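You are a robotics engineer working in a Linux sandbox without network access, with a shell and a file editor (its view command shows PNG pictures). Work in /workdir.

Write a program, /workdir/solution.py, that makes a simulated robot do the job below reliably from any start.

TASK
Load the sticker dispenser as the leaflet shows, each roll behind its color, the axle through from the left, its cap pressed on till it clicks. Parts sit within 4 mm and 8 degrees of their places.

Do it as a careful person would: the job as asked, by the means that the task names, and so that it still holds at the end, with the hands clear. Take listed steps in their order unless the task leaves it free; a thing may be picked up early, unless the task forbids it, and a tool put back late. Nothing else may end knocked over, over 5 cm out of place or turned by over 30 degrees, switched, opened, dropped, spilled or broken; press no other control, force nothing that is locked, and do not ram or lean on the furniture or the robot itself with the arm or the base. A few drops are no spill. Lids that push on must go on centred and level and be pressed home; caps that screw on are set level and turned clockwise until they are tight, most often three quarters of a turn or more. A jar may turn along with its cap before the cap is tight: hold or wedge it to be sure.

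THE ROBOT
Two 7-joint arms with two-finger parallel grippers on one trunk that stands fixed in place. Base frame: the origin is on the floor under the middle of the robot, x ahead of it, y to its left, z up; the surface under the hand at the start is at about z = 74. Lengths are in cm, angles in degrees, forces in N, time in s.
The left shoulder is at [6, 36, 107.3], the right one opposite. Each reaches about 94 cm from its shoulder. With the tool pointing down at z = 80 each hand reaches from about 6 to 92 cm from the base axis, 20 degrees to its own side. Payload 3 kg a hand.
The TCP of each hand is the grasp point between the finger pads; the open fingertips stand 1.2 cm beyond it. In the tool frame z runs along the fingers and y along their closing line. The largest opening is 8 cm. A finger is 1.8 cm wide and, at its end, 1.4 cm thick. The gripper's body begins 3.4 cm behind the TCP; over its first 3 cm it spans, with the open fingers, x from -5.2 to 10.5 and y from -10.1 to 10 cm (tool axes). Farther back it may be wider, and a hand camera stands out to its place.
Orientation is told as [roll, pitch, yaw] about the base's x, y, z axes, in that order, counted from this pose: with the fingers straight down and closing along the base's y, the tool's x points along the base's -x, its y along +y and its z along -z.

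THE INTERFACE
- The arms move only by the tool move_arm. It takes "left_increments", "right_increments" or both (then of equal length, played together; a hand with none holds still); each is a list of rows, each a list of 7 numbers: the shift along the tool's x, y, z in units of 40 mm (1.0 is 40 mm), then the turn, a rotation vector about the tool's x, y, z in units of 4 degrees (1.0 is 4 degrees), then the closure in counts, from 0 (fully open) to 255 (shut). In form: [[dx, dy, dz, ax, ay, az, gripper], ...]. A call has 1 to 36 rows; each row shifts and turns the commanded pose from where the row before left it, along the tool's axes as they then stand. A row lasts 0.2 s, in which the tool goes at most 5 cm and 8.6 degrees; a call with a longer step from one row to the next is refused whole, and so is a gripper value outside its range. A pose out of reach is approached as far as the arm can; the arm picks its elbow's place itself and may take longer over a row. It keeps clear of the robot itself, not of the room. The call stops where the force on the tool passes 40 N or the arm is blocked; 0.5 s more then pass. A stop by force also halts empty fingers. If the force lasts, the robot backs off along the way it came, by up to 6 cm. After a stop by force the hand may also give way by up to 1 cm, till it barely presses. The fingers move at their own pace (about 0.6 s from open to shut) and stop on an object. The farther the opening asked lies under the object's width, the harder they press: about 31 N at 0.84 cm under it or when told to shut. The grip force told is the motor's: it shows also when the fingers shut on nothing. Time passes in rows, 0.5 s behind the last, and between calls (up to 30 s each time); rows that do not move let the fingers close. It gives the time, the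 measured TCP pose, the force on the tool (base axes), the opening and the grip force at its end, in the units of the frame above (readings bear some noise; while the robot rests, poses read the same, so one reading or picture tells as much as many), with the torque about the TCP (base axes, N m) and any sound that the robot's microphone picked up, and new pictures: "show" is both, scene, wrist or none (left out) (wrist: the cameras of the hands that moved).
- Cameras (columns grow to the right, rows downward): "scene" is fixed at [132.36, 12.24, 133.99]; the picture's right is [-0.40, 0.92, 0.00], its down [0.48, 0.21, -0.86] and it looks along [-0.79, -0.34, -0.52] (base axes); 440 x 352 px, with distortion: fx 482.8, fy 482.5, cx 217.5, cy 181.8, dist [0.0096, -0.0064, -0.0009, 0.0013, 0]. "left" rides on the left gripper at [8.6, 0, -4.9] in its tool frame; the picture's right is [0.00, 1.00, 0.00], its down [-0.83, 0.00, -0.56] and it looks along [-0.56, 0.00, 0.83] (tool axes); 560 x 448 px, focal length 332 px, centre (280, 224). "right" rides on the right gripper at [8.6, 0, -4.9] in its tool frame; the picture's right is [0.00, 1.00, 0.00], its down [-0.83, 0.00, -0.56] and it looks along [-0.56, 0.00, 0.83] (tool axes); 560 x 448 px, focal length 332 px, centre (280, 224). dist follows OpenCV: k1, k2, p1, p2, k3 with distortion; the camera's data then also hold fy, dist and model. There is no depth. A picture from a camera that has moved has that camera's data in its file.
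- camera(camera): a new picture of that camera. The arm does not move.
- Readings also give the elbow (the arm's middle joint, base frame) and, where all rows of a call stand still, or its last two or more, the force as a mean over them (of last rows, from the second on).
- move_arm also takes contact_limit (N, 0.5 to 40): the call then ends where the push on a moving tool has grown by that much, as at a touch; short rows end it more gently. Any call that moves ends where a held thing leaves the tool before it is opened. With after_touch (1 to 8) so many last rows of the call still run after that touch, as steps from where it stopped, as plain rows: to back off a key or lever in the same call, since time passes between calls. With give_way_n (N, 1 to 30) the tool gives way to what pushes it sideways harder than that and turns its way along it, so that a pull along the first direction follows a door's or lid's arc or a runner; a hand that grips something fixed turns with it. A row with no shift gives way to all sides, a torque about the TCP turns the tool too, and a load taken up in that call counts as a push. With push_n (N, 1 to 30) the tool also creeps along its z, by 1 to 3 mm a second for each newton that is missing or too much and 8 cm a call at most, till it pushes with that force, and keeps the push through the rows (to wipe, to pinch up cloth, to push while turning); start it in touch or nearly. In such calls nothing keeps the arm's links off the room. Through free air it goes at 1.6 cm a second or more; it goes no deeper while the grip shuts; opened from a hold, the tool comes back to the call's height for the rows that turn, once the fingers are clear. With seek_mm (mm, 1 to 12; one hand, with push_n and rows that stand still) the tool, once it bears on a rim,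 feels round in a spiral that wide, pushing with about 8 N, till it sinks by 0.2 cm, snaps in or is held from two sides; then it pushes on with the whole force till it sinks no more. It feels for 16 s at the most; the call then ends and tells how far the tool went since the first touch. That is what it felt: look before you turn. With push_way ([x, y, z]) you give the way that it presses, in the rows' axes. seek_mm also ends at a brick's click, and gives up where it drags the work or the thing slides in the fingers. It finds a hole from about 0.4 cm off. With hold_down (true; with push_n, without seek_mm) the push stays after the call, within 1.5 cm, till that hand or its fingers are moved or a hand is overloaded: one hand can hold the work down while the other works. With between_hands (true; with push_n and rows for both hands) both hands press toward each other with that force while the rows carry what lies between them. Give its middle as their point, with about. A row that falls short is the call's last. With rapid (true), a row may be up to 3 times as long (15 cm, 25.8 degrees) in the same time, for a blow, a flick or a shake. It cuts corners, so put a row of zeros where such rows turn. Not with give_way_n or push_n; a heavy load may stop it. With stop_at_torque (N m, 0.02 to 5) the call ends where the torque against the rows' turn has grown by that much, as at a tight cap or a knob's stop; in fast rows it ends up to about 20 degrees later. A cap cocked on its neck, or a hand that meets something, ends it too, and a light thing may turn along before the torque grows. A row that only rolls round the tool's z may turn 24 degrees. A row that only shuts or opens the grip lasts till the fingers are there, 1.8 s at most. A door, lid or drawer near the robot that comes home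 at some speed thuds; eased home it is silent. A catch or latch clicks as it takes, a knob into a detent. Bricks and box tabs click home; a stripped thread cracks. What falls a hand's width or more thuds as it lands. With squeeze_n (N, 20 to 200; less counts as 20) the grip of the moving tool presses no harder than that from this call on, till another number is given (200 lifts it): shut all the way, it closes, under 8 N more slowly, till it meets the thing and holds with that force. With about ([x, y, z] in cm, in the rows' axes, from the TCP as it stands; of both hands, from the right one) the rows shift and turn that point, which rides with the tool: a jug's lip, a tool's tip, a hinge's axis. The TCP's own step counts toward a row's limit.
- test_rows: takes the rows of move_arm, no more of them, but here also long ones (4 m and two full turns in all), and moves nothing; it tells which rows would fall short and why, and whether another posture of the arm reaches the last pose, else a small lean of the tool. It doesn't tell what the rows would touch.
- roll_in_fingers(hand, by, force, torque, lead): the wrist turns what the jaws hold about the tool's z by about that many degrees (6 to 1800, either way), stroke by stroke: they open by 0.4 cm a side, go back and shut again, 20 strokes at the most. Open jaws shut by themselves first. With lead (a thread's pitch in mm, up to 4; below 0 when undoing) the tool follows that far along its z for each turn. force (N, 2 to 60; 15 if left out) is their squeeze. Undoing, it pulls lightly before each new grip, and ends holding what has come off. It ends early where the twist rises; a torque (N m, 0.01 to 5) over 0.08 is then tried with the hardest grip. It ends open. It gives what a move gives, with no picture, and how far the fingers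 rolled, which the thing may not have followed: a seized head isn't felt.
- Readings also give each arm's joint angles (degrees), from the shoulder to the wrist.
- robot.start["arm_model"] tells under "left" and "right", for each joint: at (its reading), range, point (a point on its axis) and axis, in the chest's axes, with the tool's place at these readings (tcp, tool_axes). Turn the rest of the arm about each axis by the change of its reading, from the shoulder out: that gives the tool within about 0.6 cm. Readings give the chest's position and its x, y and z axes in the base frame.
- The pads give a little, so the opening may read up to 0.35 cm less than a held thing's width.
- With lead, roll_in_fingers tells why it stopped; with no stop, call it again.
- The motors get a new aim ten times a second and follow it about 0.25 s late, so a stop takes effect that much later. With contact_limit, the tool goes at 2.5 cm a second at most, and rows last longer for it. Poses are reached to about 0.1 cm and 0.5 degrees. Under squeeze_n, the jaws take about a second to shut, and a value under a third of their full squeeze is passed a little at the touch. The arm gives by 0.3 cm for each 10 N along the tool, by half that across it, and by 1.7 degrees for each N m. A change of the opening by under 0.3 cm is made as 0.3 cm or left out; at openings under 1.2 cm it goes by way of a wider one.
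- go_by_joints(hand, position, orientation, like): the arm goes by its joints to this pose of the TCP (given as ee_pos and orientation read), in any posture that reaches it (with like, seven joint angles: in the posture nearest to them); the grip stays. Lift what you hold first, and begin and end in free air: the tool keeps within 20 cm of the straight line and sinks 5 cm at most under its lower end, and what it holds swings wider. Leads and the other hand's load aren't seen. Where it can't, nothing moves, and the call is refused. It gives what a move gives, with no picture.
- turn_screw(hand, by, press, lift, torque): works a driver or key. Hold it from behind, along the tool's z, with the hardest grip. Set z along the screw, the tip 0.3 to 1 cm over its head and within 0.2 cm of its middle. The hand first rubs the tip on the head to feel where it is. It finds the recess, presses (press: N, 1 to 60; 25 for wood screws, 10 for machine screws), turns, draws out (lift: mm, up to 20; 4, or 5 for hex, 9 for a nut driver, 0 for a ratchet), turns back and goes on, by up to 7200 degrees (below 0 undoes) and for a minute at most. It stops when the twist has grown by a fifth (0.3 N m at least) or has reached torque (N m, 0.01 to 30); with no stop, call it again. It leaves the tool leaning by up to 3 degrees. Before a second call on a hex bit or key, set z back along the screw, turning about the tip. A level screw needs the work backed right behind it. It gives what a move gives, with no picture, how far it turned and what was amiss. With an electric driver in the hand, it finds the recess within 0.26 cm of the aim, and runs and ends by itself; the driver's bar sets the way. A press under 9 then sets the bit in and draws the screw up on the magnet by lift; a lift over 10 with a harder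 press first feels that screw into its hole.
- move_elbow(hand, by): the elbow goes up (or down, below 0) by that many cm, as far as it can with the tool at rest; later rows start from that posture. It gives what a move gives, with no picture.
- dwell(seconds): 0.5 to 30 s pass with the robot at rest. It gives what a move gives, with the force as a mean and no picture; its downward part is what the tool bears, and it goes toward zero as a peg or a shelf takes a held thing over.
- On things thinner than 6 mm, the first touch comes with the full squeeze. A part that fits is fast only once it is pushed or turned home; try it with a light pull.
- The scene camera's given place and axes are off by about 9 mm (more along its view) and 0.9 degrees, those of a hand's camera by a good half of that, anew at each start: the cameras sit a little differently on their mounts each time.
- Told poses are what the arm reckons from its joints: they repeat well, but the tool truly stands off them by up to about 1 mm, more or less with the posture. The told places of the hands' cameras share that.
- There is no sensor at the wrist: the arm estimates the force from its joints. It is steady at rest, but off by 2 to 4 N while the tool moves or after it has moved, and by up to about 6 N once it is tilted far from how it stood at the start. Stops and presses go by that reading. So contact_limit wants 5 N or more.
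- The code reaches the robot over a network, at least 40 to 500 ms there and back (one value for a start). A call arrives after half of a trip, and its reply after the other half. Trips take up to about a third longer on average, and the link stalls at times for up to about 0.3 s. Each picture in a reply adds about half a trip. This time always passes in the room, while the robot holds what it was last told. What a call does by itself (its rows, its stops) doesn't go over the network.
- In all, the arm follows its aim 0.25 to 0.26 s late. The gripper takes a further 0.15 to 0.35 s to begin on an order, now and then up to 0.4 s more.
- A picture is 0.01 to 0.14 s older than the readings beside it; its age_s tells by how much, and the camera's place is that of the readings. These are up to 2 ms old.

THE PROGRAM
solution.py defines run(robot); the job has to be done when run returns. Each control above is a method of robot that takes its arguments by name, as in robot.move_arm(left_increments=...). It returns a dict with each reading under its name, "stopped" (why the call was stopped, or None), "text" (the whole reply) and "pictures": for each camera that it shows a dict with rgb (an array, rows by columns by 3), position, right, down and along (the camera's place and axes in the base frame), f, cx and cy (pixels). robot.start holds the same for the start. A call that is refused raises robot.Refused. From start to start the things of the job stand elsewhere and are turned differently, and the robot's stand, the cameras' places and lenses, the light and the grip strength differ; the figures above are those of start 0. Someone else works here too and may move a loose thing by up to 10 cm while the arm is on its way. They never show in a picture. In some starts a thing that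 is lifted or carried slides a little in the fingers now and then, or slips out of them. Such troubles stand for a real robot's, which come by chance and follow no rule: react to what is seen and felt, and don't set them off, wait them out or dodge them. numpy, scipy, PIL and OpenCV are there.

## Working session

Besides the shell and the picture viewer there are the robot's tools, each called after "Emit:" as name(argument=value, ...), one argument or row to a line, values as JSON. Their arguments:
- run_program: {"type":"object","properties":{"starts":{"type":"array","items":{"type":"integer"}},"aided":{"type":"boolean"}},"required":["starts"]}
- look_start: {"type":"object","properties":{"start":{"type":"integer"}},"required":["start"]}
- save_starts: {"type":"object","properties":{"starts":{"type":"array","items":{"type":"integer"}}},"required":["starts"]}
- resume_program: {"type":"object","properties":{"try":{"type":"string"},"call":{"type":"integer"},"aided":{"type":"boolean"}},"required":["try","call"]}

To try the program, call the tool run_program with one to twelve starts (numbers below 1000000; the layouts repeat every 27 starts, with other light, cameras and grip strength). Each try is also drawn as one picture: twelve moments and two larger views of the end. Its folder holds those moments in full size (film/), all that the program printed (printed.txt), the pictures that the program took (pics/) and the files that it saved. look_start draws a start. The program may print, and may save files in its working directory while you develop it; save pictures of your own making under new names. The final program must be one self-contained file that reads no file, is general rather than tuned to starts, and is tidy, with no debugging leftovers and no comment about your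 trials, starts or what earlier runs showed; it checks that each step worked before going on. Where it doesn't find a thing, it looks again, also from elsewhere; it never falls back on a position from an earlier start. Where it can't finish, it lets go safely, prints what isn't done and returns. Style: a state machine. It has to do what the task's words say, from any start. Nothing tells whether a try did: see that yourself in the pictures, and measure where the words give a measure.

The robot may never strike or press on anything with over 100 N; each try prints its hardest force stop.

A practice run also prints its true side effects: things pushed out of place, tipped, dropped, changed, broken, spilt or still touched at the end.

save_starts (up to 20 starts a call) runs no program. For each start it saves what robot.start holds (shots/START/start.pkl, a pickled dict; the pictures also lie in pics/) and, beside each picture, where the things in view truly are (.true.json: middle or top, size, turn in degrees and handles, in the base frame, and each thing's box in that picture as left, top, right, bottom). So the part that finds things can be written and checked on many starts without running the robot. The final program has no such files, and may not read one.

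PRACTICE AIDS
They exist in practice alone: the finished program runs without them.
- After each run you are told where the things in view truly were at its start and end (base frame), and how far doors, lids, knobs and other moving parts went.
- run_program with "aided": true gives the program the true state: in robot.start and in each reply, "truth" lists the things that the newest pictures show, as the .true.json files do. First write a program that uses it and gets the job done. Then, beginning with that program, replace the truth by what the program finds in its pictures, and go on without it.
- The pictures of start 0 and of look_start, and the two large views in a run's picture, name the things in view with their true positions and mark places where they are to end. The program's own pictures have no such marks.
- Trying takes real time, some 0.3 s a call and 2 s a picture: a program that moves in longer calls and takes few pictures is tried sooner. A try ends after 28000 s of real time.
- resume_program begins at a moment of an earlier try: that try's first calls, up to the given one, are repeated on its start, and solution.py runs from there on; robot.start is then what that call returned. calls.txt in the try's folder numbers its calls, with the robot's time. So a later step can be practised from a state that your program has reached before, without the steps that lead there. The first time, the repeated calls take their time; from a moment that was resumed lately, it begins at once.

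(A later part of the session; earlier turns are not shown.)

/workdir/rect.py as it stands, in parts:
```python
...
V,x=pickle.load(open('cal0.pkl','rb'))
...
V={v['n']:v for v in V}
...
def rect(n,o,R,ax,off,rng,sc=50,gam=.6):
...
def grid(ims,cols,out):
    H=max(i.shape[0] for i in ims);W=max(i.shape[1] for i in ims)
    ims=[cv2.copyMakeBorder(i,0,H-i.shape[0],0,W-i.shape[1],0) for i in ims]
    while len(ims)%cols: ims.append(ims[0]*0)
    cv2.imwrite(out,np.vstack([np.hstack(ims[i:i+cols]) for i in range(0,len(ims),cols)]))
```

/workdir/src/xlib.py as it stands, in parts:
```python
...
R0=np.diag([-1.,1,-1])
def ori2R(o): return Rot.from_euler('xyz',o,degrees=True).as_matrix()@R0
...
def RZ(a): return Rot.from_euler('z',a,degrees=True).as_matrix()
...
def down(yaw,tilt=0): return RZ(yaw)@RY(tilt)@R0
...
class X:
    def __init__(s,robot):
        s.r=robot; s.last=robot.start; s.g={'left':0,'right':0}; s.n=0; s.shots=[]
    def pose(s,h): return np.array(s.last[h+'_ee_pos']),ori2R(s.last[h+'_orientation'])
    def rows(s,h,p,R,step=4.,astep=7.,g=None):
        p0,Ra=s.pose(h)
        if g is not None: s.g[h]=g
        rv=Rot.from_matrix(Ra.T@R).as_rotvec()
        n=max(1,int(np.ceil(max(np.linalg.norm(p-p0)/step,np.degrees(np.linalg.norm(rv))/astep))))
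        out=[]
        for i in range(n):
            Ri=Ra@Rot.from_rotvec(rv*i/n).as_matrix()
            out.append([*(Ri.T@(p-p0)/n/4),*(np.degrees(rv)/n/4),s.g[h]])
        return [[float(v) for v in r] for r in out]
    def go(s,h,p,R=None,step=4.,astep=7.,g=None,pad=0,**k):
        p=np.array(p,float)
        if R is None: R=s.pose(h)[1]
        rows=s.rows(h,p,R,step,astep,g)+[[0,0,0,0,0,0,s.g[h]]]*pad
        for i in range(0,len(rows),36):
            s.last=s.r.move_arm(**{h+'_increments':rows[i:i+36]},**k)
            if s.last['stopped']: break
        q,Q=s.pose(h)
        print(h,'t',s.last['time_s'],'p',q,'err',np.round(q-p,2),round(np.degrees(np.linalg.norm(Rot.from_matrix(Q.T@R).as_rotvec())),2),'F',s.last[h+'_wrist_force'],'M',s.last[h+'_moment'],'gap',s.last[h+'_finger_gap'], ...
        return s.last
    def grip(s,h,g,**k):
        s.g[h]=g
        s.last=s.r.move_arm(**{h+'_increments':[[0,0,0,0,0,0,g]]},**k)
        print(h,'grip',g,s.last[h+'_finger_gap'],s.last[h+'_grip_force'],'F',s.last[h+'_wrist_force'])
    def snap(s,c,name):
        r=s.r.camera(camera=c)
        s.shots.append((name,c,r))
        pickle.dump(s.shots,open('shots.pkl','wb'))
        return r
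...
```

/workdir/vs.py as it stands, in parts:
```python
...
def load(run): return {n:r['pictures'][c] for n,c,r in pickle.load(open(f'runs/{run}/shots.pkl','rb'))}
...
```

View /workdir/v/a.png

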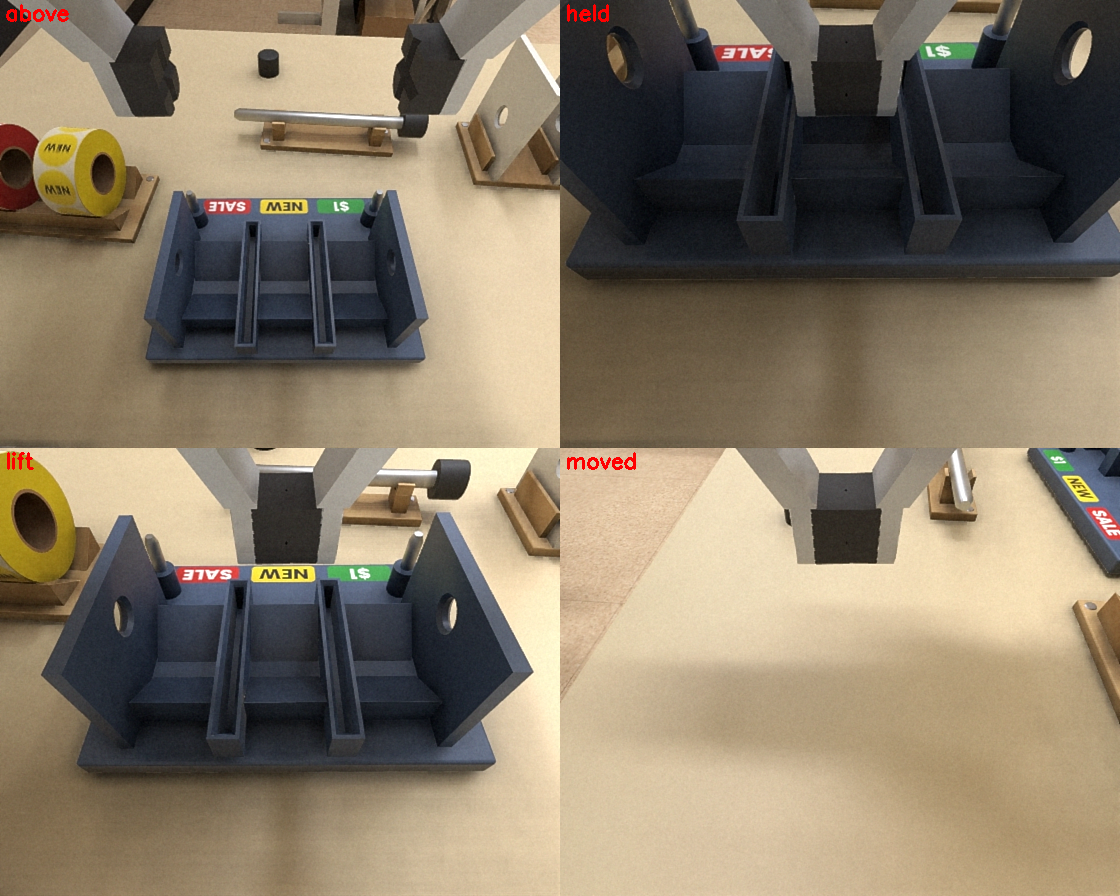

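```bash
cd /workdir; python3 - <<'E'
import re
s=open('src/xlib.py').read()
s=s.replace("s.shots=[]\n","s.shots=[]\n        s.cmd={h:s.pose(h) for h in s.g}\n")
s=s.replace("p0,Ra=s.pose(h)\n","p0,Ra=s.cmd[h]\n")
s=s.replace("if R is None: R=s.pose(h)[1]","if R is None: R=s.cmd[h][1]")
s=s.replace("        q,Q=s.pose(h)\n","        q,Q=s.pose(h)\n        s.cmd[h]=(q,Q) if s.last['stopped'] else (p,R)\n")
s=s.replace("s.shots.append((name,c,r))","s.shots.append((name,c,{**s.last,**r}))")
open('src/xlib.py','w').write(s)
E
cat > src/e4.py <<'E'
def tr(r,n):
    return [(t['centre'],t['yaw'],t['tilt']) for t in r['truth'] if n in t['name']]
def run(robot):
    x=X(robot)
    h='right'
    x.go('left',[55,18,101],down(-90,-50))
    x.go(h,[55,-10,95],down(90,0));x.snap('left','h0')
    x.go(h,[55,-3,94],down(90,0));x.snap('left','h0b')
    x.go(h,[55,-10,95],down(90,0))
    x.go(h,[55,-10,95],down(0,0));x.snap('left','h1')
    x.go(h,[55,-10,87],down(0,0));x.snap('left','h1b')
    x.go(h,[55,-10,95],down(-90,0));x.snap('left','h2')
    x.go(h,[55,0,96],down(-90,0));x.snap('left','h2b')
    x.go(h,[55,-10,95],down(-90,0))
    x.go(h,[55,-10,95],down(0,0))
    x.go('left',[45,35,110],down(0,0))
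    o=np.array([57.03,-26.4,74]);RF=RZ(179.5)
    Rg=down(89.5,0)
    c=o+RF@[0,1.4,0]
    x.go(h,c+[0,0,12],Rg,g=72)
    x.go(h,c+[0,0,6],Rg,step=2)
    x.go(h,c+[0,0,3.0],Rg,step=1,contact_limit=8)
    x.grip(h,255);x.snap(h,'held')
    print(robot.dwell(seconds=1)[h+'_mean force'])
    x.go(h,c+[0,0,7.9],Rg,step=1)
    print(tr(x.snap(h,'lift'),'frame'));x.snap('scene','lifts')
    print(robot.dwell(seconds=1)[h+'_mean force'])
    x.go(h,c+[0,0,12],Rg,step=2)
    x.go(h,[43,-8,86],Rg,step=2)
    x.go(h,[43,-6,86],down(180,0),step=2)
    x.snap(h,'moved');x.snap('scene','moveds')
    print(robot.dwell(seconds=1)[h+'_mean force'])
    x.go(h,[43,-6,78],step=2)
    x.go(h,[43,-6,76.8],step=1,contact_limit=8)
    print(robot.dwell(seconds=1)[h+'_mean force'])
    x.grip(h,72)
    x.go(h,[43,-6,90],step=2)
    print(tr(x.snap(h,'end'),'frame'))
E
cat src/xlib.py src/e4.py > solution.py
```

```text
(no output)
```

Emit:
run_program(
  starts=[0],
  aided=true,
)

```text
start 0: the program ran to its end; ended at 59 s after 39 calls; force stops 0; side effects: none; picture: runs/006_start0/film.png
truly, at the start (base frame, cm): dispenser frame middle [57.0, -26.4, 77.0], turned 179.0 degrees; green sticker roll middle [32.0, -19.5, 77.7], turned -41.0 degrees; yellow sticker roll middle [44.0, -20.7, 77.7], turned -41.0 degrees; red sticker roll middle [38.0, -20.1, 77.7], turned -40.0 degrees; spacer plate middle [77.9, -16.1, 78.3], turned 174.0 degrees; spacer plate middle [73.4, -15.6, 78.3], turned 174.0 degrees; dispenser axle middle [60.7, -13.7, 76.3], turned -96.0 degrees; guide bar middle [88.0, -30.3, 74.7], turned 149.0 degrees; axle cap middle [55.7, -3.2, 75.0], turned 83.0 degrees; leaflet middle [47.8, -45.4, 87.3], turned 178.0 degrees
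truly, at the end (base frame, cm): dispenser frame middle [41.4, -6.3, 77.0], turned -90.0 degrees; green sticker roll middle [32.0, -19.5, 77.7], turned -41.0 degrees; yellow sticker roll middle [44.0, -20.7, 77.7], turned -41.0 degrees; red sticker roll middle [38.0, -20.1, 77.7], turned -40.0 degrees; spacer plate middle [77.9, -16.1, 78.3], turned 174.0 degrees; spacer plate middle [73.4, -15.6, 78.3], turned 174.0 degrees; dispenser axle middle [60.7, -13.7, 76.3], turned -96.0 degrees; guide bar middle [88.0, -30.3, 74.7], turned 149.0 degrees; axle cap middle [55.7, -3.2, 75.0], turned 83.0 degrees; leaflet middle [47.8, -45.4, 87.3], turned 178.0 degrees
9, 8.2, 45.3, 112.1] None
right t 23.7 p [ 54.98 -10.03  95.08] err [-0.02 -0.03  0.08] 0.1 F [1.2, 1.8, 0.8] M [-0.2, 0.09, -0.11] gap 8.01 0.1 J [47.2, 10.6, -19.5, 124.8, 4.9, 45.3, 24.4] None
left t 27.3 p [ 45.01  35.12 109.93] err [ 0.01  0.12 -0.07] 0.28 F [-1.4, 0.5, 1.0] M [-0.24, -0.16, -0.04] gap 8.01 0.0 J [-22.8, -31.4, 21.4, 143.1, 12.1, 66.9, -9.2] None
right t 30.6 p [ 57.01 -27.92  86.06] err [-0.01 -0.12  0.06] 0.36 F [-0.3, 1.0, 2.3] M [0.01, 0.02, 0.07] gap 5.7 0.0 J [24.7, 15.8, -15.0, 134.2, 8.2, 30.8, -86.7] None
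right t 31.8 p [ 56.98 -27.9   80.08] err [-0.04 -0.1   0.08] 0.14 F [-0.5, 0.3, 1.9] M [0.08, -0.03, -0.18] gap 5.7 0.1 J [22.1, 24.3, -11.6, 133.1, 12.2, 23.5, -89.3] None
right t 33.7 p [ 56.99 -27.88  77.12] err [-0.03 -0.08  0.12] 0.14 F [-0.2, 0.7, 1.6] M [0.05, 0.1, -0.17] gap 5.7 0.1 J [22.1, 28.9, -11.0, 131.8, 15.8, 20.4, -92.0] None
right grip 255 5.04 31.2 F [-0.2, 0.7, 1.5]
[-0.07, 1.17, 1.61]
right t 39.3 p [ 56.97 -27.85  81.97] err [-0.05 -0.05  0.07] 0.24 F [-1.2, 1.1, -13.2] M [-0.24, -0.18, -0.08] gap 5.04 31.2 J [24.5, 21.6, -14.1, 133.6, 11.4, 25.9, -88.5] None
[([57.0, -26.4, 81.9], 179.0, 0)]
[-1.06, 1.08, -13.17]
right t 42.6 p [ 57.02 -27.89  86.12] err [ 0.   -0.09  0.12] 0.24 F [-1.7, 0.5, -12.2] M [-0.13, -0.23, -0.29] gap 5.04 31.0 J [25.5, 15.7, -15.7, 134.1, 7.9, 31.0, -86.0] None
right t 45.9 p [42.99 -8.14 86.05] err [-0.01 -0.14  0.05] 0.22 F [0.0, 0.4, -12.6] M [-0.18, -0.03, -0.28] gap 5.04 31.1 J [42.7, 8.6, -5.4, 144.6, 1.8, 27.0, -53.8] None
right t 49.2 p [43.02 -6.12 86.08] err [ 0.02 -0.12  0.08] 0.46 F [-1.5, 0.8, -12.9] M [-0.03, -0.4, -0.05] gap 5.04 31.1 J [36.0, 10.0, 2.7, 142.3, -0.6, 27.6, -140.4] None
[-1.28, 0.62, -12.43]
right t 52.7 p [43.   -6.12 78.16] err [ 0.   -0.12  0.16] 0.22 F [0.1, 1.6, -11.9] M [-0.08, -0.1, -0.04] gap 5.04 31.0 J [36.1, 22.7, 2.3, 140.6, -2.8, 16.5, -139.1] None
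right t 54.2 p [43.02 -6.16 77.07] err [ 0.02 -0.16  0.27] 0.14 F [-0.3, 1.9, -13.3] M [-0.11, -0.16, 0.0] gap 5.04 31.1 J [36.1, 24.5, 2.2, 140.1, -3.1, 15.4, -138.9] stopped in row 2 (right hand): the force on the tool changed by as much as was asked; the commanded pose now lies on the row's line, as far along as the tool got
[-0.5, 1.62, -11.86]
right grip 72 5.73 0.0 F [-1.5, 1.7, 2.0]
right t 59.1 p [42.91 -5.9  90.02] err [-0.09  0.1   0.02] 0.1 F [0.6, -0.2, 0.4] M [0.13, 0.09, -0.12] gap 5.73 0.1 J [33.4, 4.5, 5.7, 142.0, -0.6, 33.5, -140.3] None
[([41.4, -6.3, 77.0], -90.0, 0)]
```

```bash
cd /workdir; cat > hand.py <<'E'
from rect import *
import rect as RR
S=pickle.load(open('runs/006_start0/shots.pkl','rb'))
D={}
for n,c,r in S:
    p=r['pictures'][c]
    V[n]=dict(rgb=p['rgb'],R=np.array([p['right'],p['down'],p['along']]).T,p=np.array(p['position']));D[n]=(np.array(r['right_ee_pos']),ori2R(r['right_orientation'])@R0)
# axes shown: x=-tool x, y, z=-tool z
grid([rect('h1',*D['h1'],(0,2),0,[-12,7,-2,16],42,.8),rect('h1',*D['h1'],(0,2),10,[-12,7,-2,16],42,.8),rect('h1b',*D['h1b'],(0,2),0,[-12,7,-2,22],32,.8),rect('h1b',*D['h1b'],(0,2),10,[-12,7,-2,22],32,.8)],2,'v/a.png')
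grid([rect('h0b',*D['h0b'],(1,2),1,[-11,11,-2,12],70,.8),rect('h2b',*D['h2b'],(1,2),-.9,[-11,11,-2,12],70,.8)],1,'v/b.png')
E
python3 hand.py
```

```text
(no output)
```

View /workdir/v/a.png

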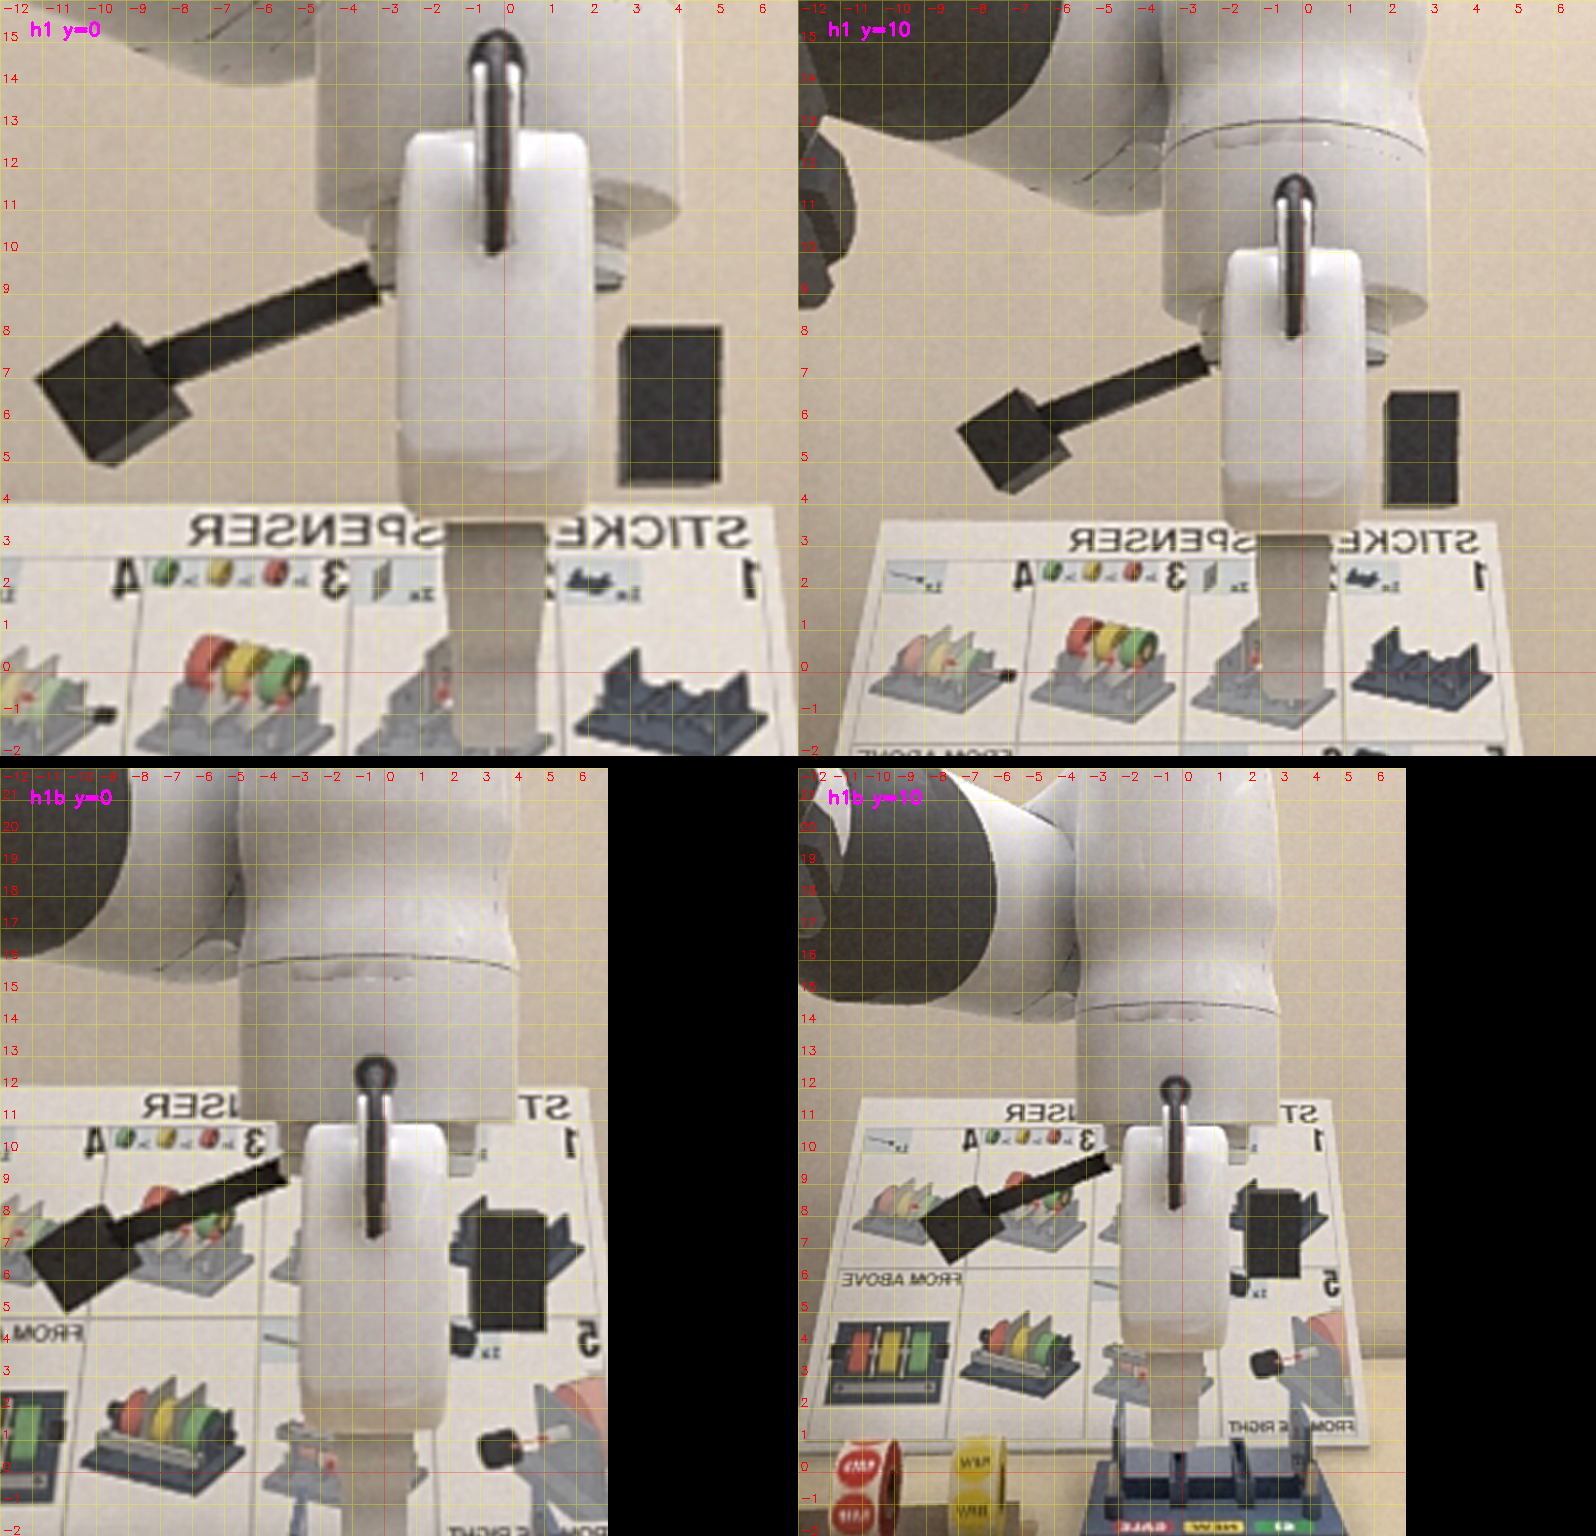

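View /workdir/v/b.png

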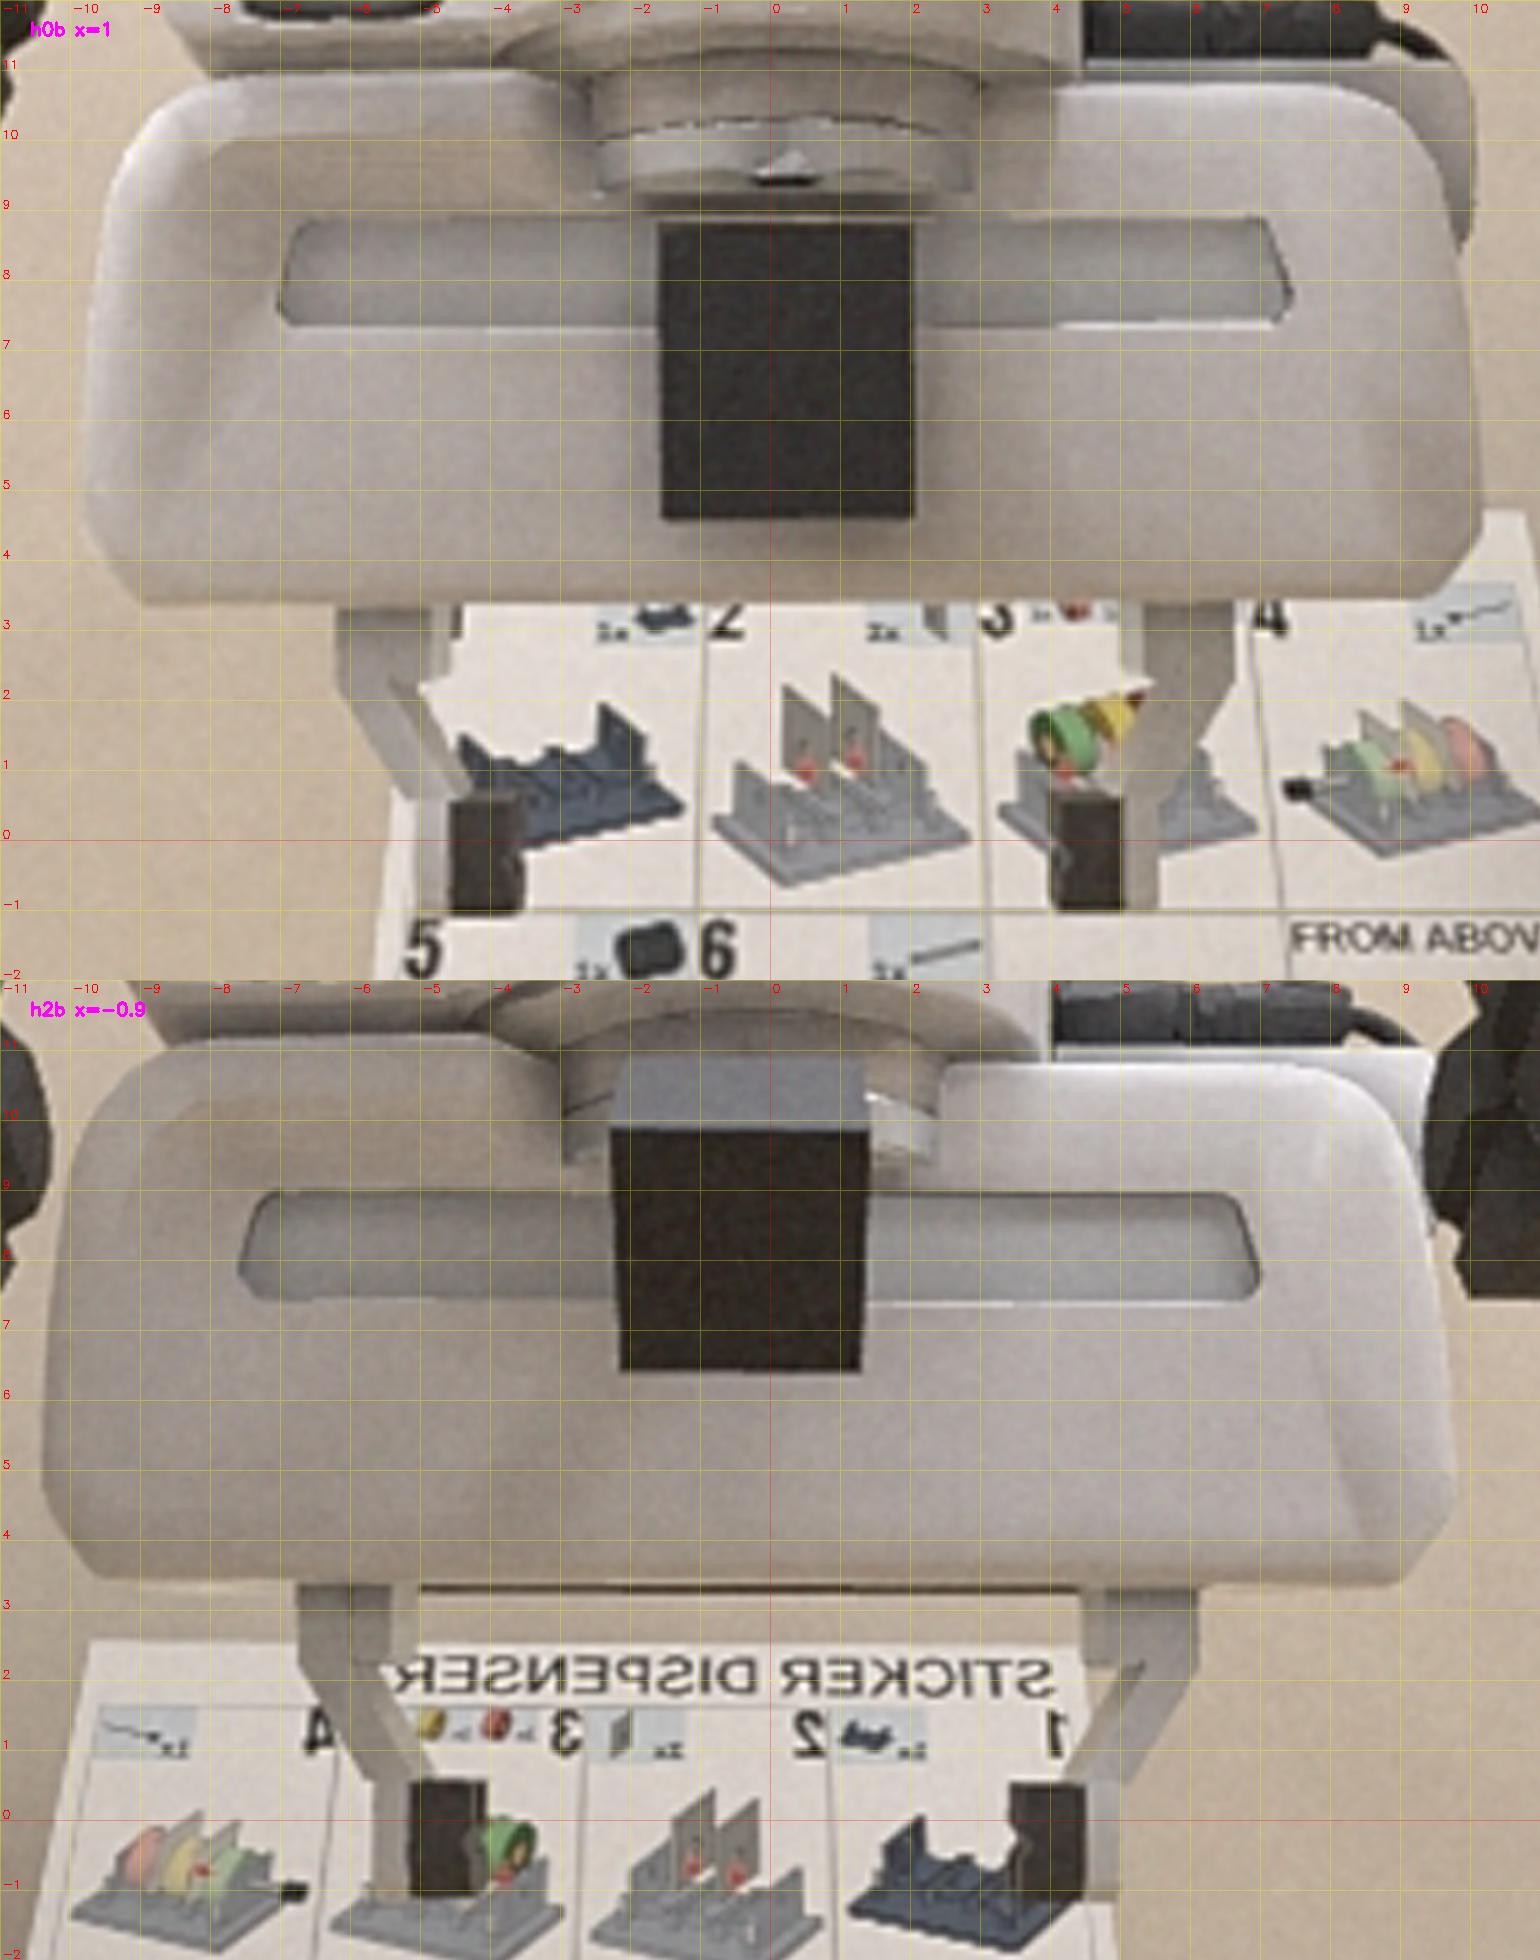

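```bash
cd /workdir; tail -3 runs/006_start0/calls.txt; cat > src/e5.py <<'E'
def tr(r,n):
    return [(t['name'][:6],t['centre'],t['yaw'],t['tilt']) for t in r['truth'] if n in t['name']]
Z=np.array([0,0,1.])
def run(robot):
    robot.start=robot.dwell(seconds=.5)
    x=X(robot)
    h='right'
    o=np.array([41.42,-6.2,74]);RF=RZ(-90.3)
    x.go(h,[50,-10,95],down(90,0),g=0)
    for k,(c,sx) in enumerate([((73.37,-15.55),-2.02),((77.86,-16.0),2.02)]):
        g=np.array([*c,80.8]);R=down(-5.7,-35)
        x.go(h,g+8*Z,R,g=0);x.snap(h,f'pl{k}pre')
        x.go(h,g,R,step=2)
        x.grip(h,255);x.snap(h,f'pl{k}grip')
        x.go(h,g+9*Z,R,step=2);print(tr(x.snap(h,f'pl{k}up'),'plate'))
        R=down(89.7,-35);g=o+RF@[sx,1.4,1.2+6.2]
        x.go(h,g+9*Z,R)
        x.go(h,g+3*Z,R);print(tr(x.snap(h,f'pl{k}over'),'plate'))
        x.go(h,g-.1*Z,R,step=1,contact_limit=8);print(tr(x.snap(h,f'pl{k}in'),'plate'))
        x.grip(h,0)
        x.go(h,g+8*Z,R,step=2);print(tr(x.snap(h,f'pl{k}end'),'plate'))
    for k,(c,sx) in enumerate([((32.0,-19.48),-4.05),((43.98,-20.68),0),((38,-20.08),4.05)]):
        g=np.array([*c,77.7+.7]);R=down(-5.7,0)
        x.go(h,g+12*Z,R,g=30);x.snap(h,f'r{k}pre')
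        x.go(h,g,R,step=2)
        x.grip(h,255);x.snap(h,f'r{k}grip')
        x.go(h,g+10*Z,R,step=2);print(tr(x.snap(h,f'r{k}up'),'roll'))
        R=down(89.7,0);g=o+RF@[sx,1.4,4.4+.7+.35]
        x.go(h,g+9*Z,R);print(tr(x.snap(h,f'r{k}over'),'roll'))
        x.go(h,g+2*Z,R,step=2)
        x.go(h,g,R,step=1,contact_limit=8);print(tr(x.snap(h,f'r{k}in'),'roll'))
        x.grip(h,45)
        x.go(h,g+10*Z,R,step=2);print(tr(x.snap(h,f'r{k}end'),'roll'))
    x.snap('scene','s')
    print(tr(x.snap(h,'end'),''))
E
cat src/xlib.py src/e5.py > solution.py
```

```text
37 57.0 s move_arm
38 59.1 s move_arm
39 59.2 s camera
```

Emit:
resume_program(
  try="006_start0",
  call=39,
  aided=true,
)

```text
start 0: the program ran to its end; ended at 168 s after 79 calls; force stops 1, the hardest at 85 N; side effects: none; picture: runs/007_start0/film.png
truly, at the start (base frame, cm): dispenser frame middle [57.0, -26.4, 77.0], turned 179.0 degrees; green sticker roll middle [32.0, -19.5, 77.7], turned -41.0 degrees; yellow sticker roll middle [44.0, -20.7, 77.7], turned -41.0 degrees; red sticker roll middle [38.0, -20.1, 77.7], turned -40.0 degrees; spacer plate middle [77.9, -16.1, 78.3], turned 174.0 degrees; spacer plate middle [73.4, -15.6, 78.3], turned 174.0 degrees; dispenser axle middle [60.7, -13.7, 76.3], turned -96.0 degrees; guide bar middle [88.0, -30.3, 74.7], turned 149.0 degrees; axle cap middle [55.7, -3.2, 75.0], turned 83.0 degrees; leaflet middle [47.8, -45.4, 87.3], turned 178.0 degrees
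truly, at the end (base frame, cm): dispenser frame middle [41.4, -6.3, 77.0], turned -90.0 degrees; green sticker roll middle [42.9, -2.4, 78.3], turned 180.0 degrees; yellow sticker roll middle [42.8, -5.8, 78.5], turned -91.0 degrees; red sticker roll middle [42.8, -9.8, 80.6], turned 76.0 degrees; spacer plate middle [42.1, -10.3, 79.1], turned -90.0 degrees; spacer plate middle [42.8, -4.1, 78.9], turned -90.0 degrees; dispenser axle middle [60.7, -13.7, 76.3], turned -96.0 degrees; guide bar middle [88.0, -30.3, 74.7], turned 149.0 degrees; axle cap middle [55.7, -3.2, 75.0], turned 83.0 degrees; leaflet middle [47.8, -45.4, 87.3], turned 178.0 degrees
.8] M [-0.21, 0.02, -0.35] gap 7.02 0.0 J [-105.3, 22.1, 125.1, 162.1, -32.2, 35.2, 55.0] None
right t 153.5 p [ 38.06 -20.12  78.98] err [ 0.06 -0.04  0.58] 1.33 F [0.0, 2.2, 1.3] M [-0.15, -0.05, -0.21] gap 7.02 0.2 J [-106.2, -15.7, 144.2, 158.4, 52.9, 12.5, -7.5] stopped in row 6 (right hand): the force on the tool passed its limit at 85 N (the readings are from after the stop); the commanded pose is now the measured one
right grip 255 5.52 31.0 F [-0.6, 2.9, 2.3]
right t 157.7 p [ 38.01 -20.1   88.36] err [ 0.01 -0.02 -0.04] 0.25 F [-1.3, 1.1, -2.2] M [-0.04, -0.06, -0.18] gap 5.52 30.6 J [-98.5, 18.5, 117.5, 162.2, -32.8, 31.0, 55.1] None
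[('green ', [42.9, -2.3, 78.3], 180.0, 90), ('yellow', [42.9, -6.5, 78.3], 0.0, 90), ('red st', [37.9, -20.2, 87.2], -104.0, 89)]
right t 161.3 p [ 42.81 -10.3   88.38] err [ 0.01 -0.04 -0.07] 0.32 F [-0.3, 0.6, -1.1] M [-0.08, -0.1, -0.2] gap 5.52 31.5 J [-48.6, 23.6, 79.2, 144.8, -40.2, 37.7, -25.9] None
[('green ', [42.9, -2.3, 78.3], 180.0, 90), ('yellow', [42.9, -6.5, 78.3], 0.0, 90), ('red st', [42.8, -10.4, 87.2], -7.0, 90)]
right t 163.0 p [ 42.9  -10.01  81.84] err [0.1  0.25 0.39] 0.59 F [-0.2, 8.1, 16.4] M [-0.22, 0.07, -0.24] gap 5.55 30.9 J [-29.8, 29.6, 57.3, 142.6, -53.0, 31.0, -17.6] None
right t 164.4 p [42.84 -9.87 81.05] err [0.04 0.39 1.6 ] 0.85 F [0.3, 2.0, 0.9] M [-0.12, 0.14, -0.17] gap 5.55 30.6 J [-28.1, 30.7, 55.3, 142.1, -54.5, 30.2, -16.5] stopped in row 2 (right hand): the force on the tool changed by as much as was asked; the commanded pose now lies on the row's line, as far along as the tool got
[('green ', [42.9, -2.4, 78.3], 180.0, 90), ('yellow', [42.8, -5.9, 78.5], -92.0, 84), ('red st', [42.8, -9.5, 81.4], 69.0, 121)]
right grip 45 6.54 0.0 F [1.0, 1.2, -0.5]
right t 167.6 p [ 42.81 -10.33  89.45] err [ 0.01 -0.07  0.  ] 0.24 F [-0.4, 1.1, 1.2] M [0.06, 0.06, -0.31] gap 6.54 0.0 J [-52.1, 21.2, 83.2, 145.3, -35.9, 37.5, -29.5] None
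[('green ', [42.9, -2.4, 78.3], 180.0, 90), ('yellow', [42.8, -5.8, 78.5], -91.0, 82), ('red st', [42.8, -9.8, 80.6], 76.0, 141)]
[('dispen', [41.4, -6.3, 77.0], -90.0, 0), ('green ', [42.9, -2.4, 78.3], 180.0, 90), ('yellow', [42.8, -5.8, 78.5], -91.0, 82), ('red st', [42.8, -9.8, 80.6], 76.0, 141), ('spacer', [42.1, -10.3, 79.1], -90.0, 51), ('spacer', [42.8, -4.1, 78.9], -90.0, 3), ('dispen', [60.7, -13.7, 76.3], -96.0, 90), ('guide ', [88.0, -30.3, 74.7], 149.0, 0), ('axle c', [55.7, -3.2, 75.0], 83.0, 0), ('leafle', [47.8, -45.4, 87.3], 178.0, 0)]
```

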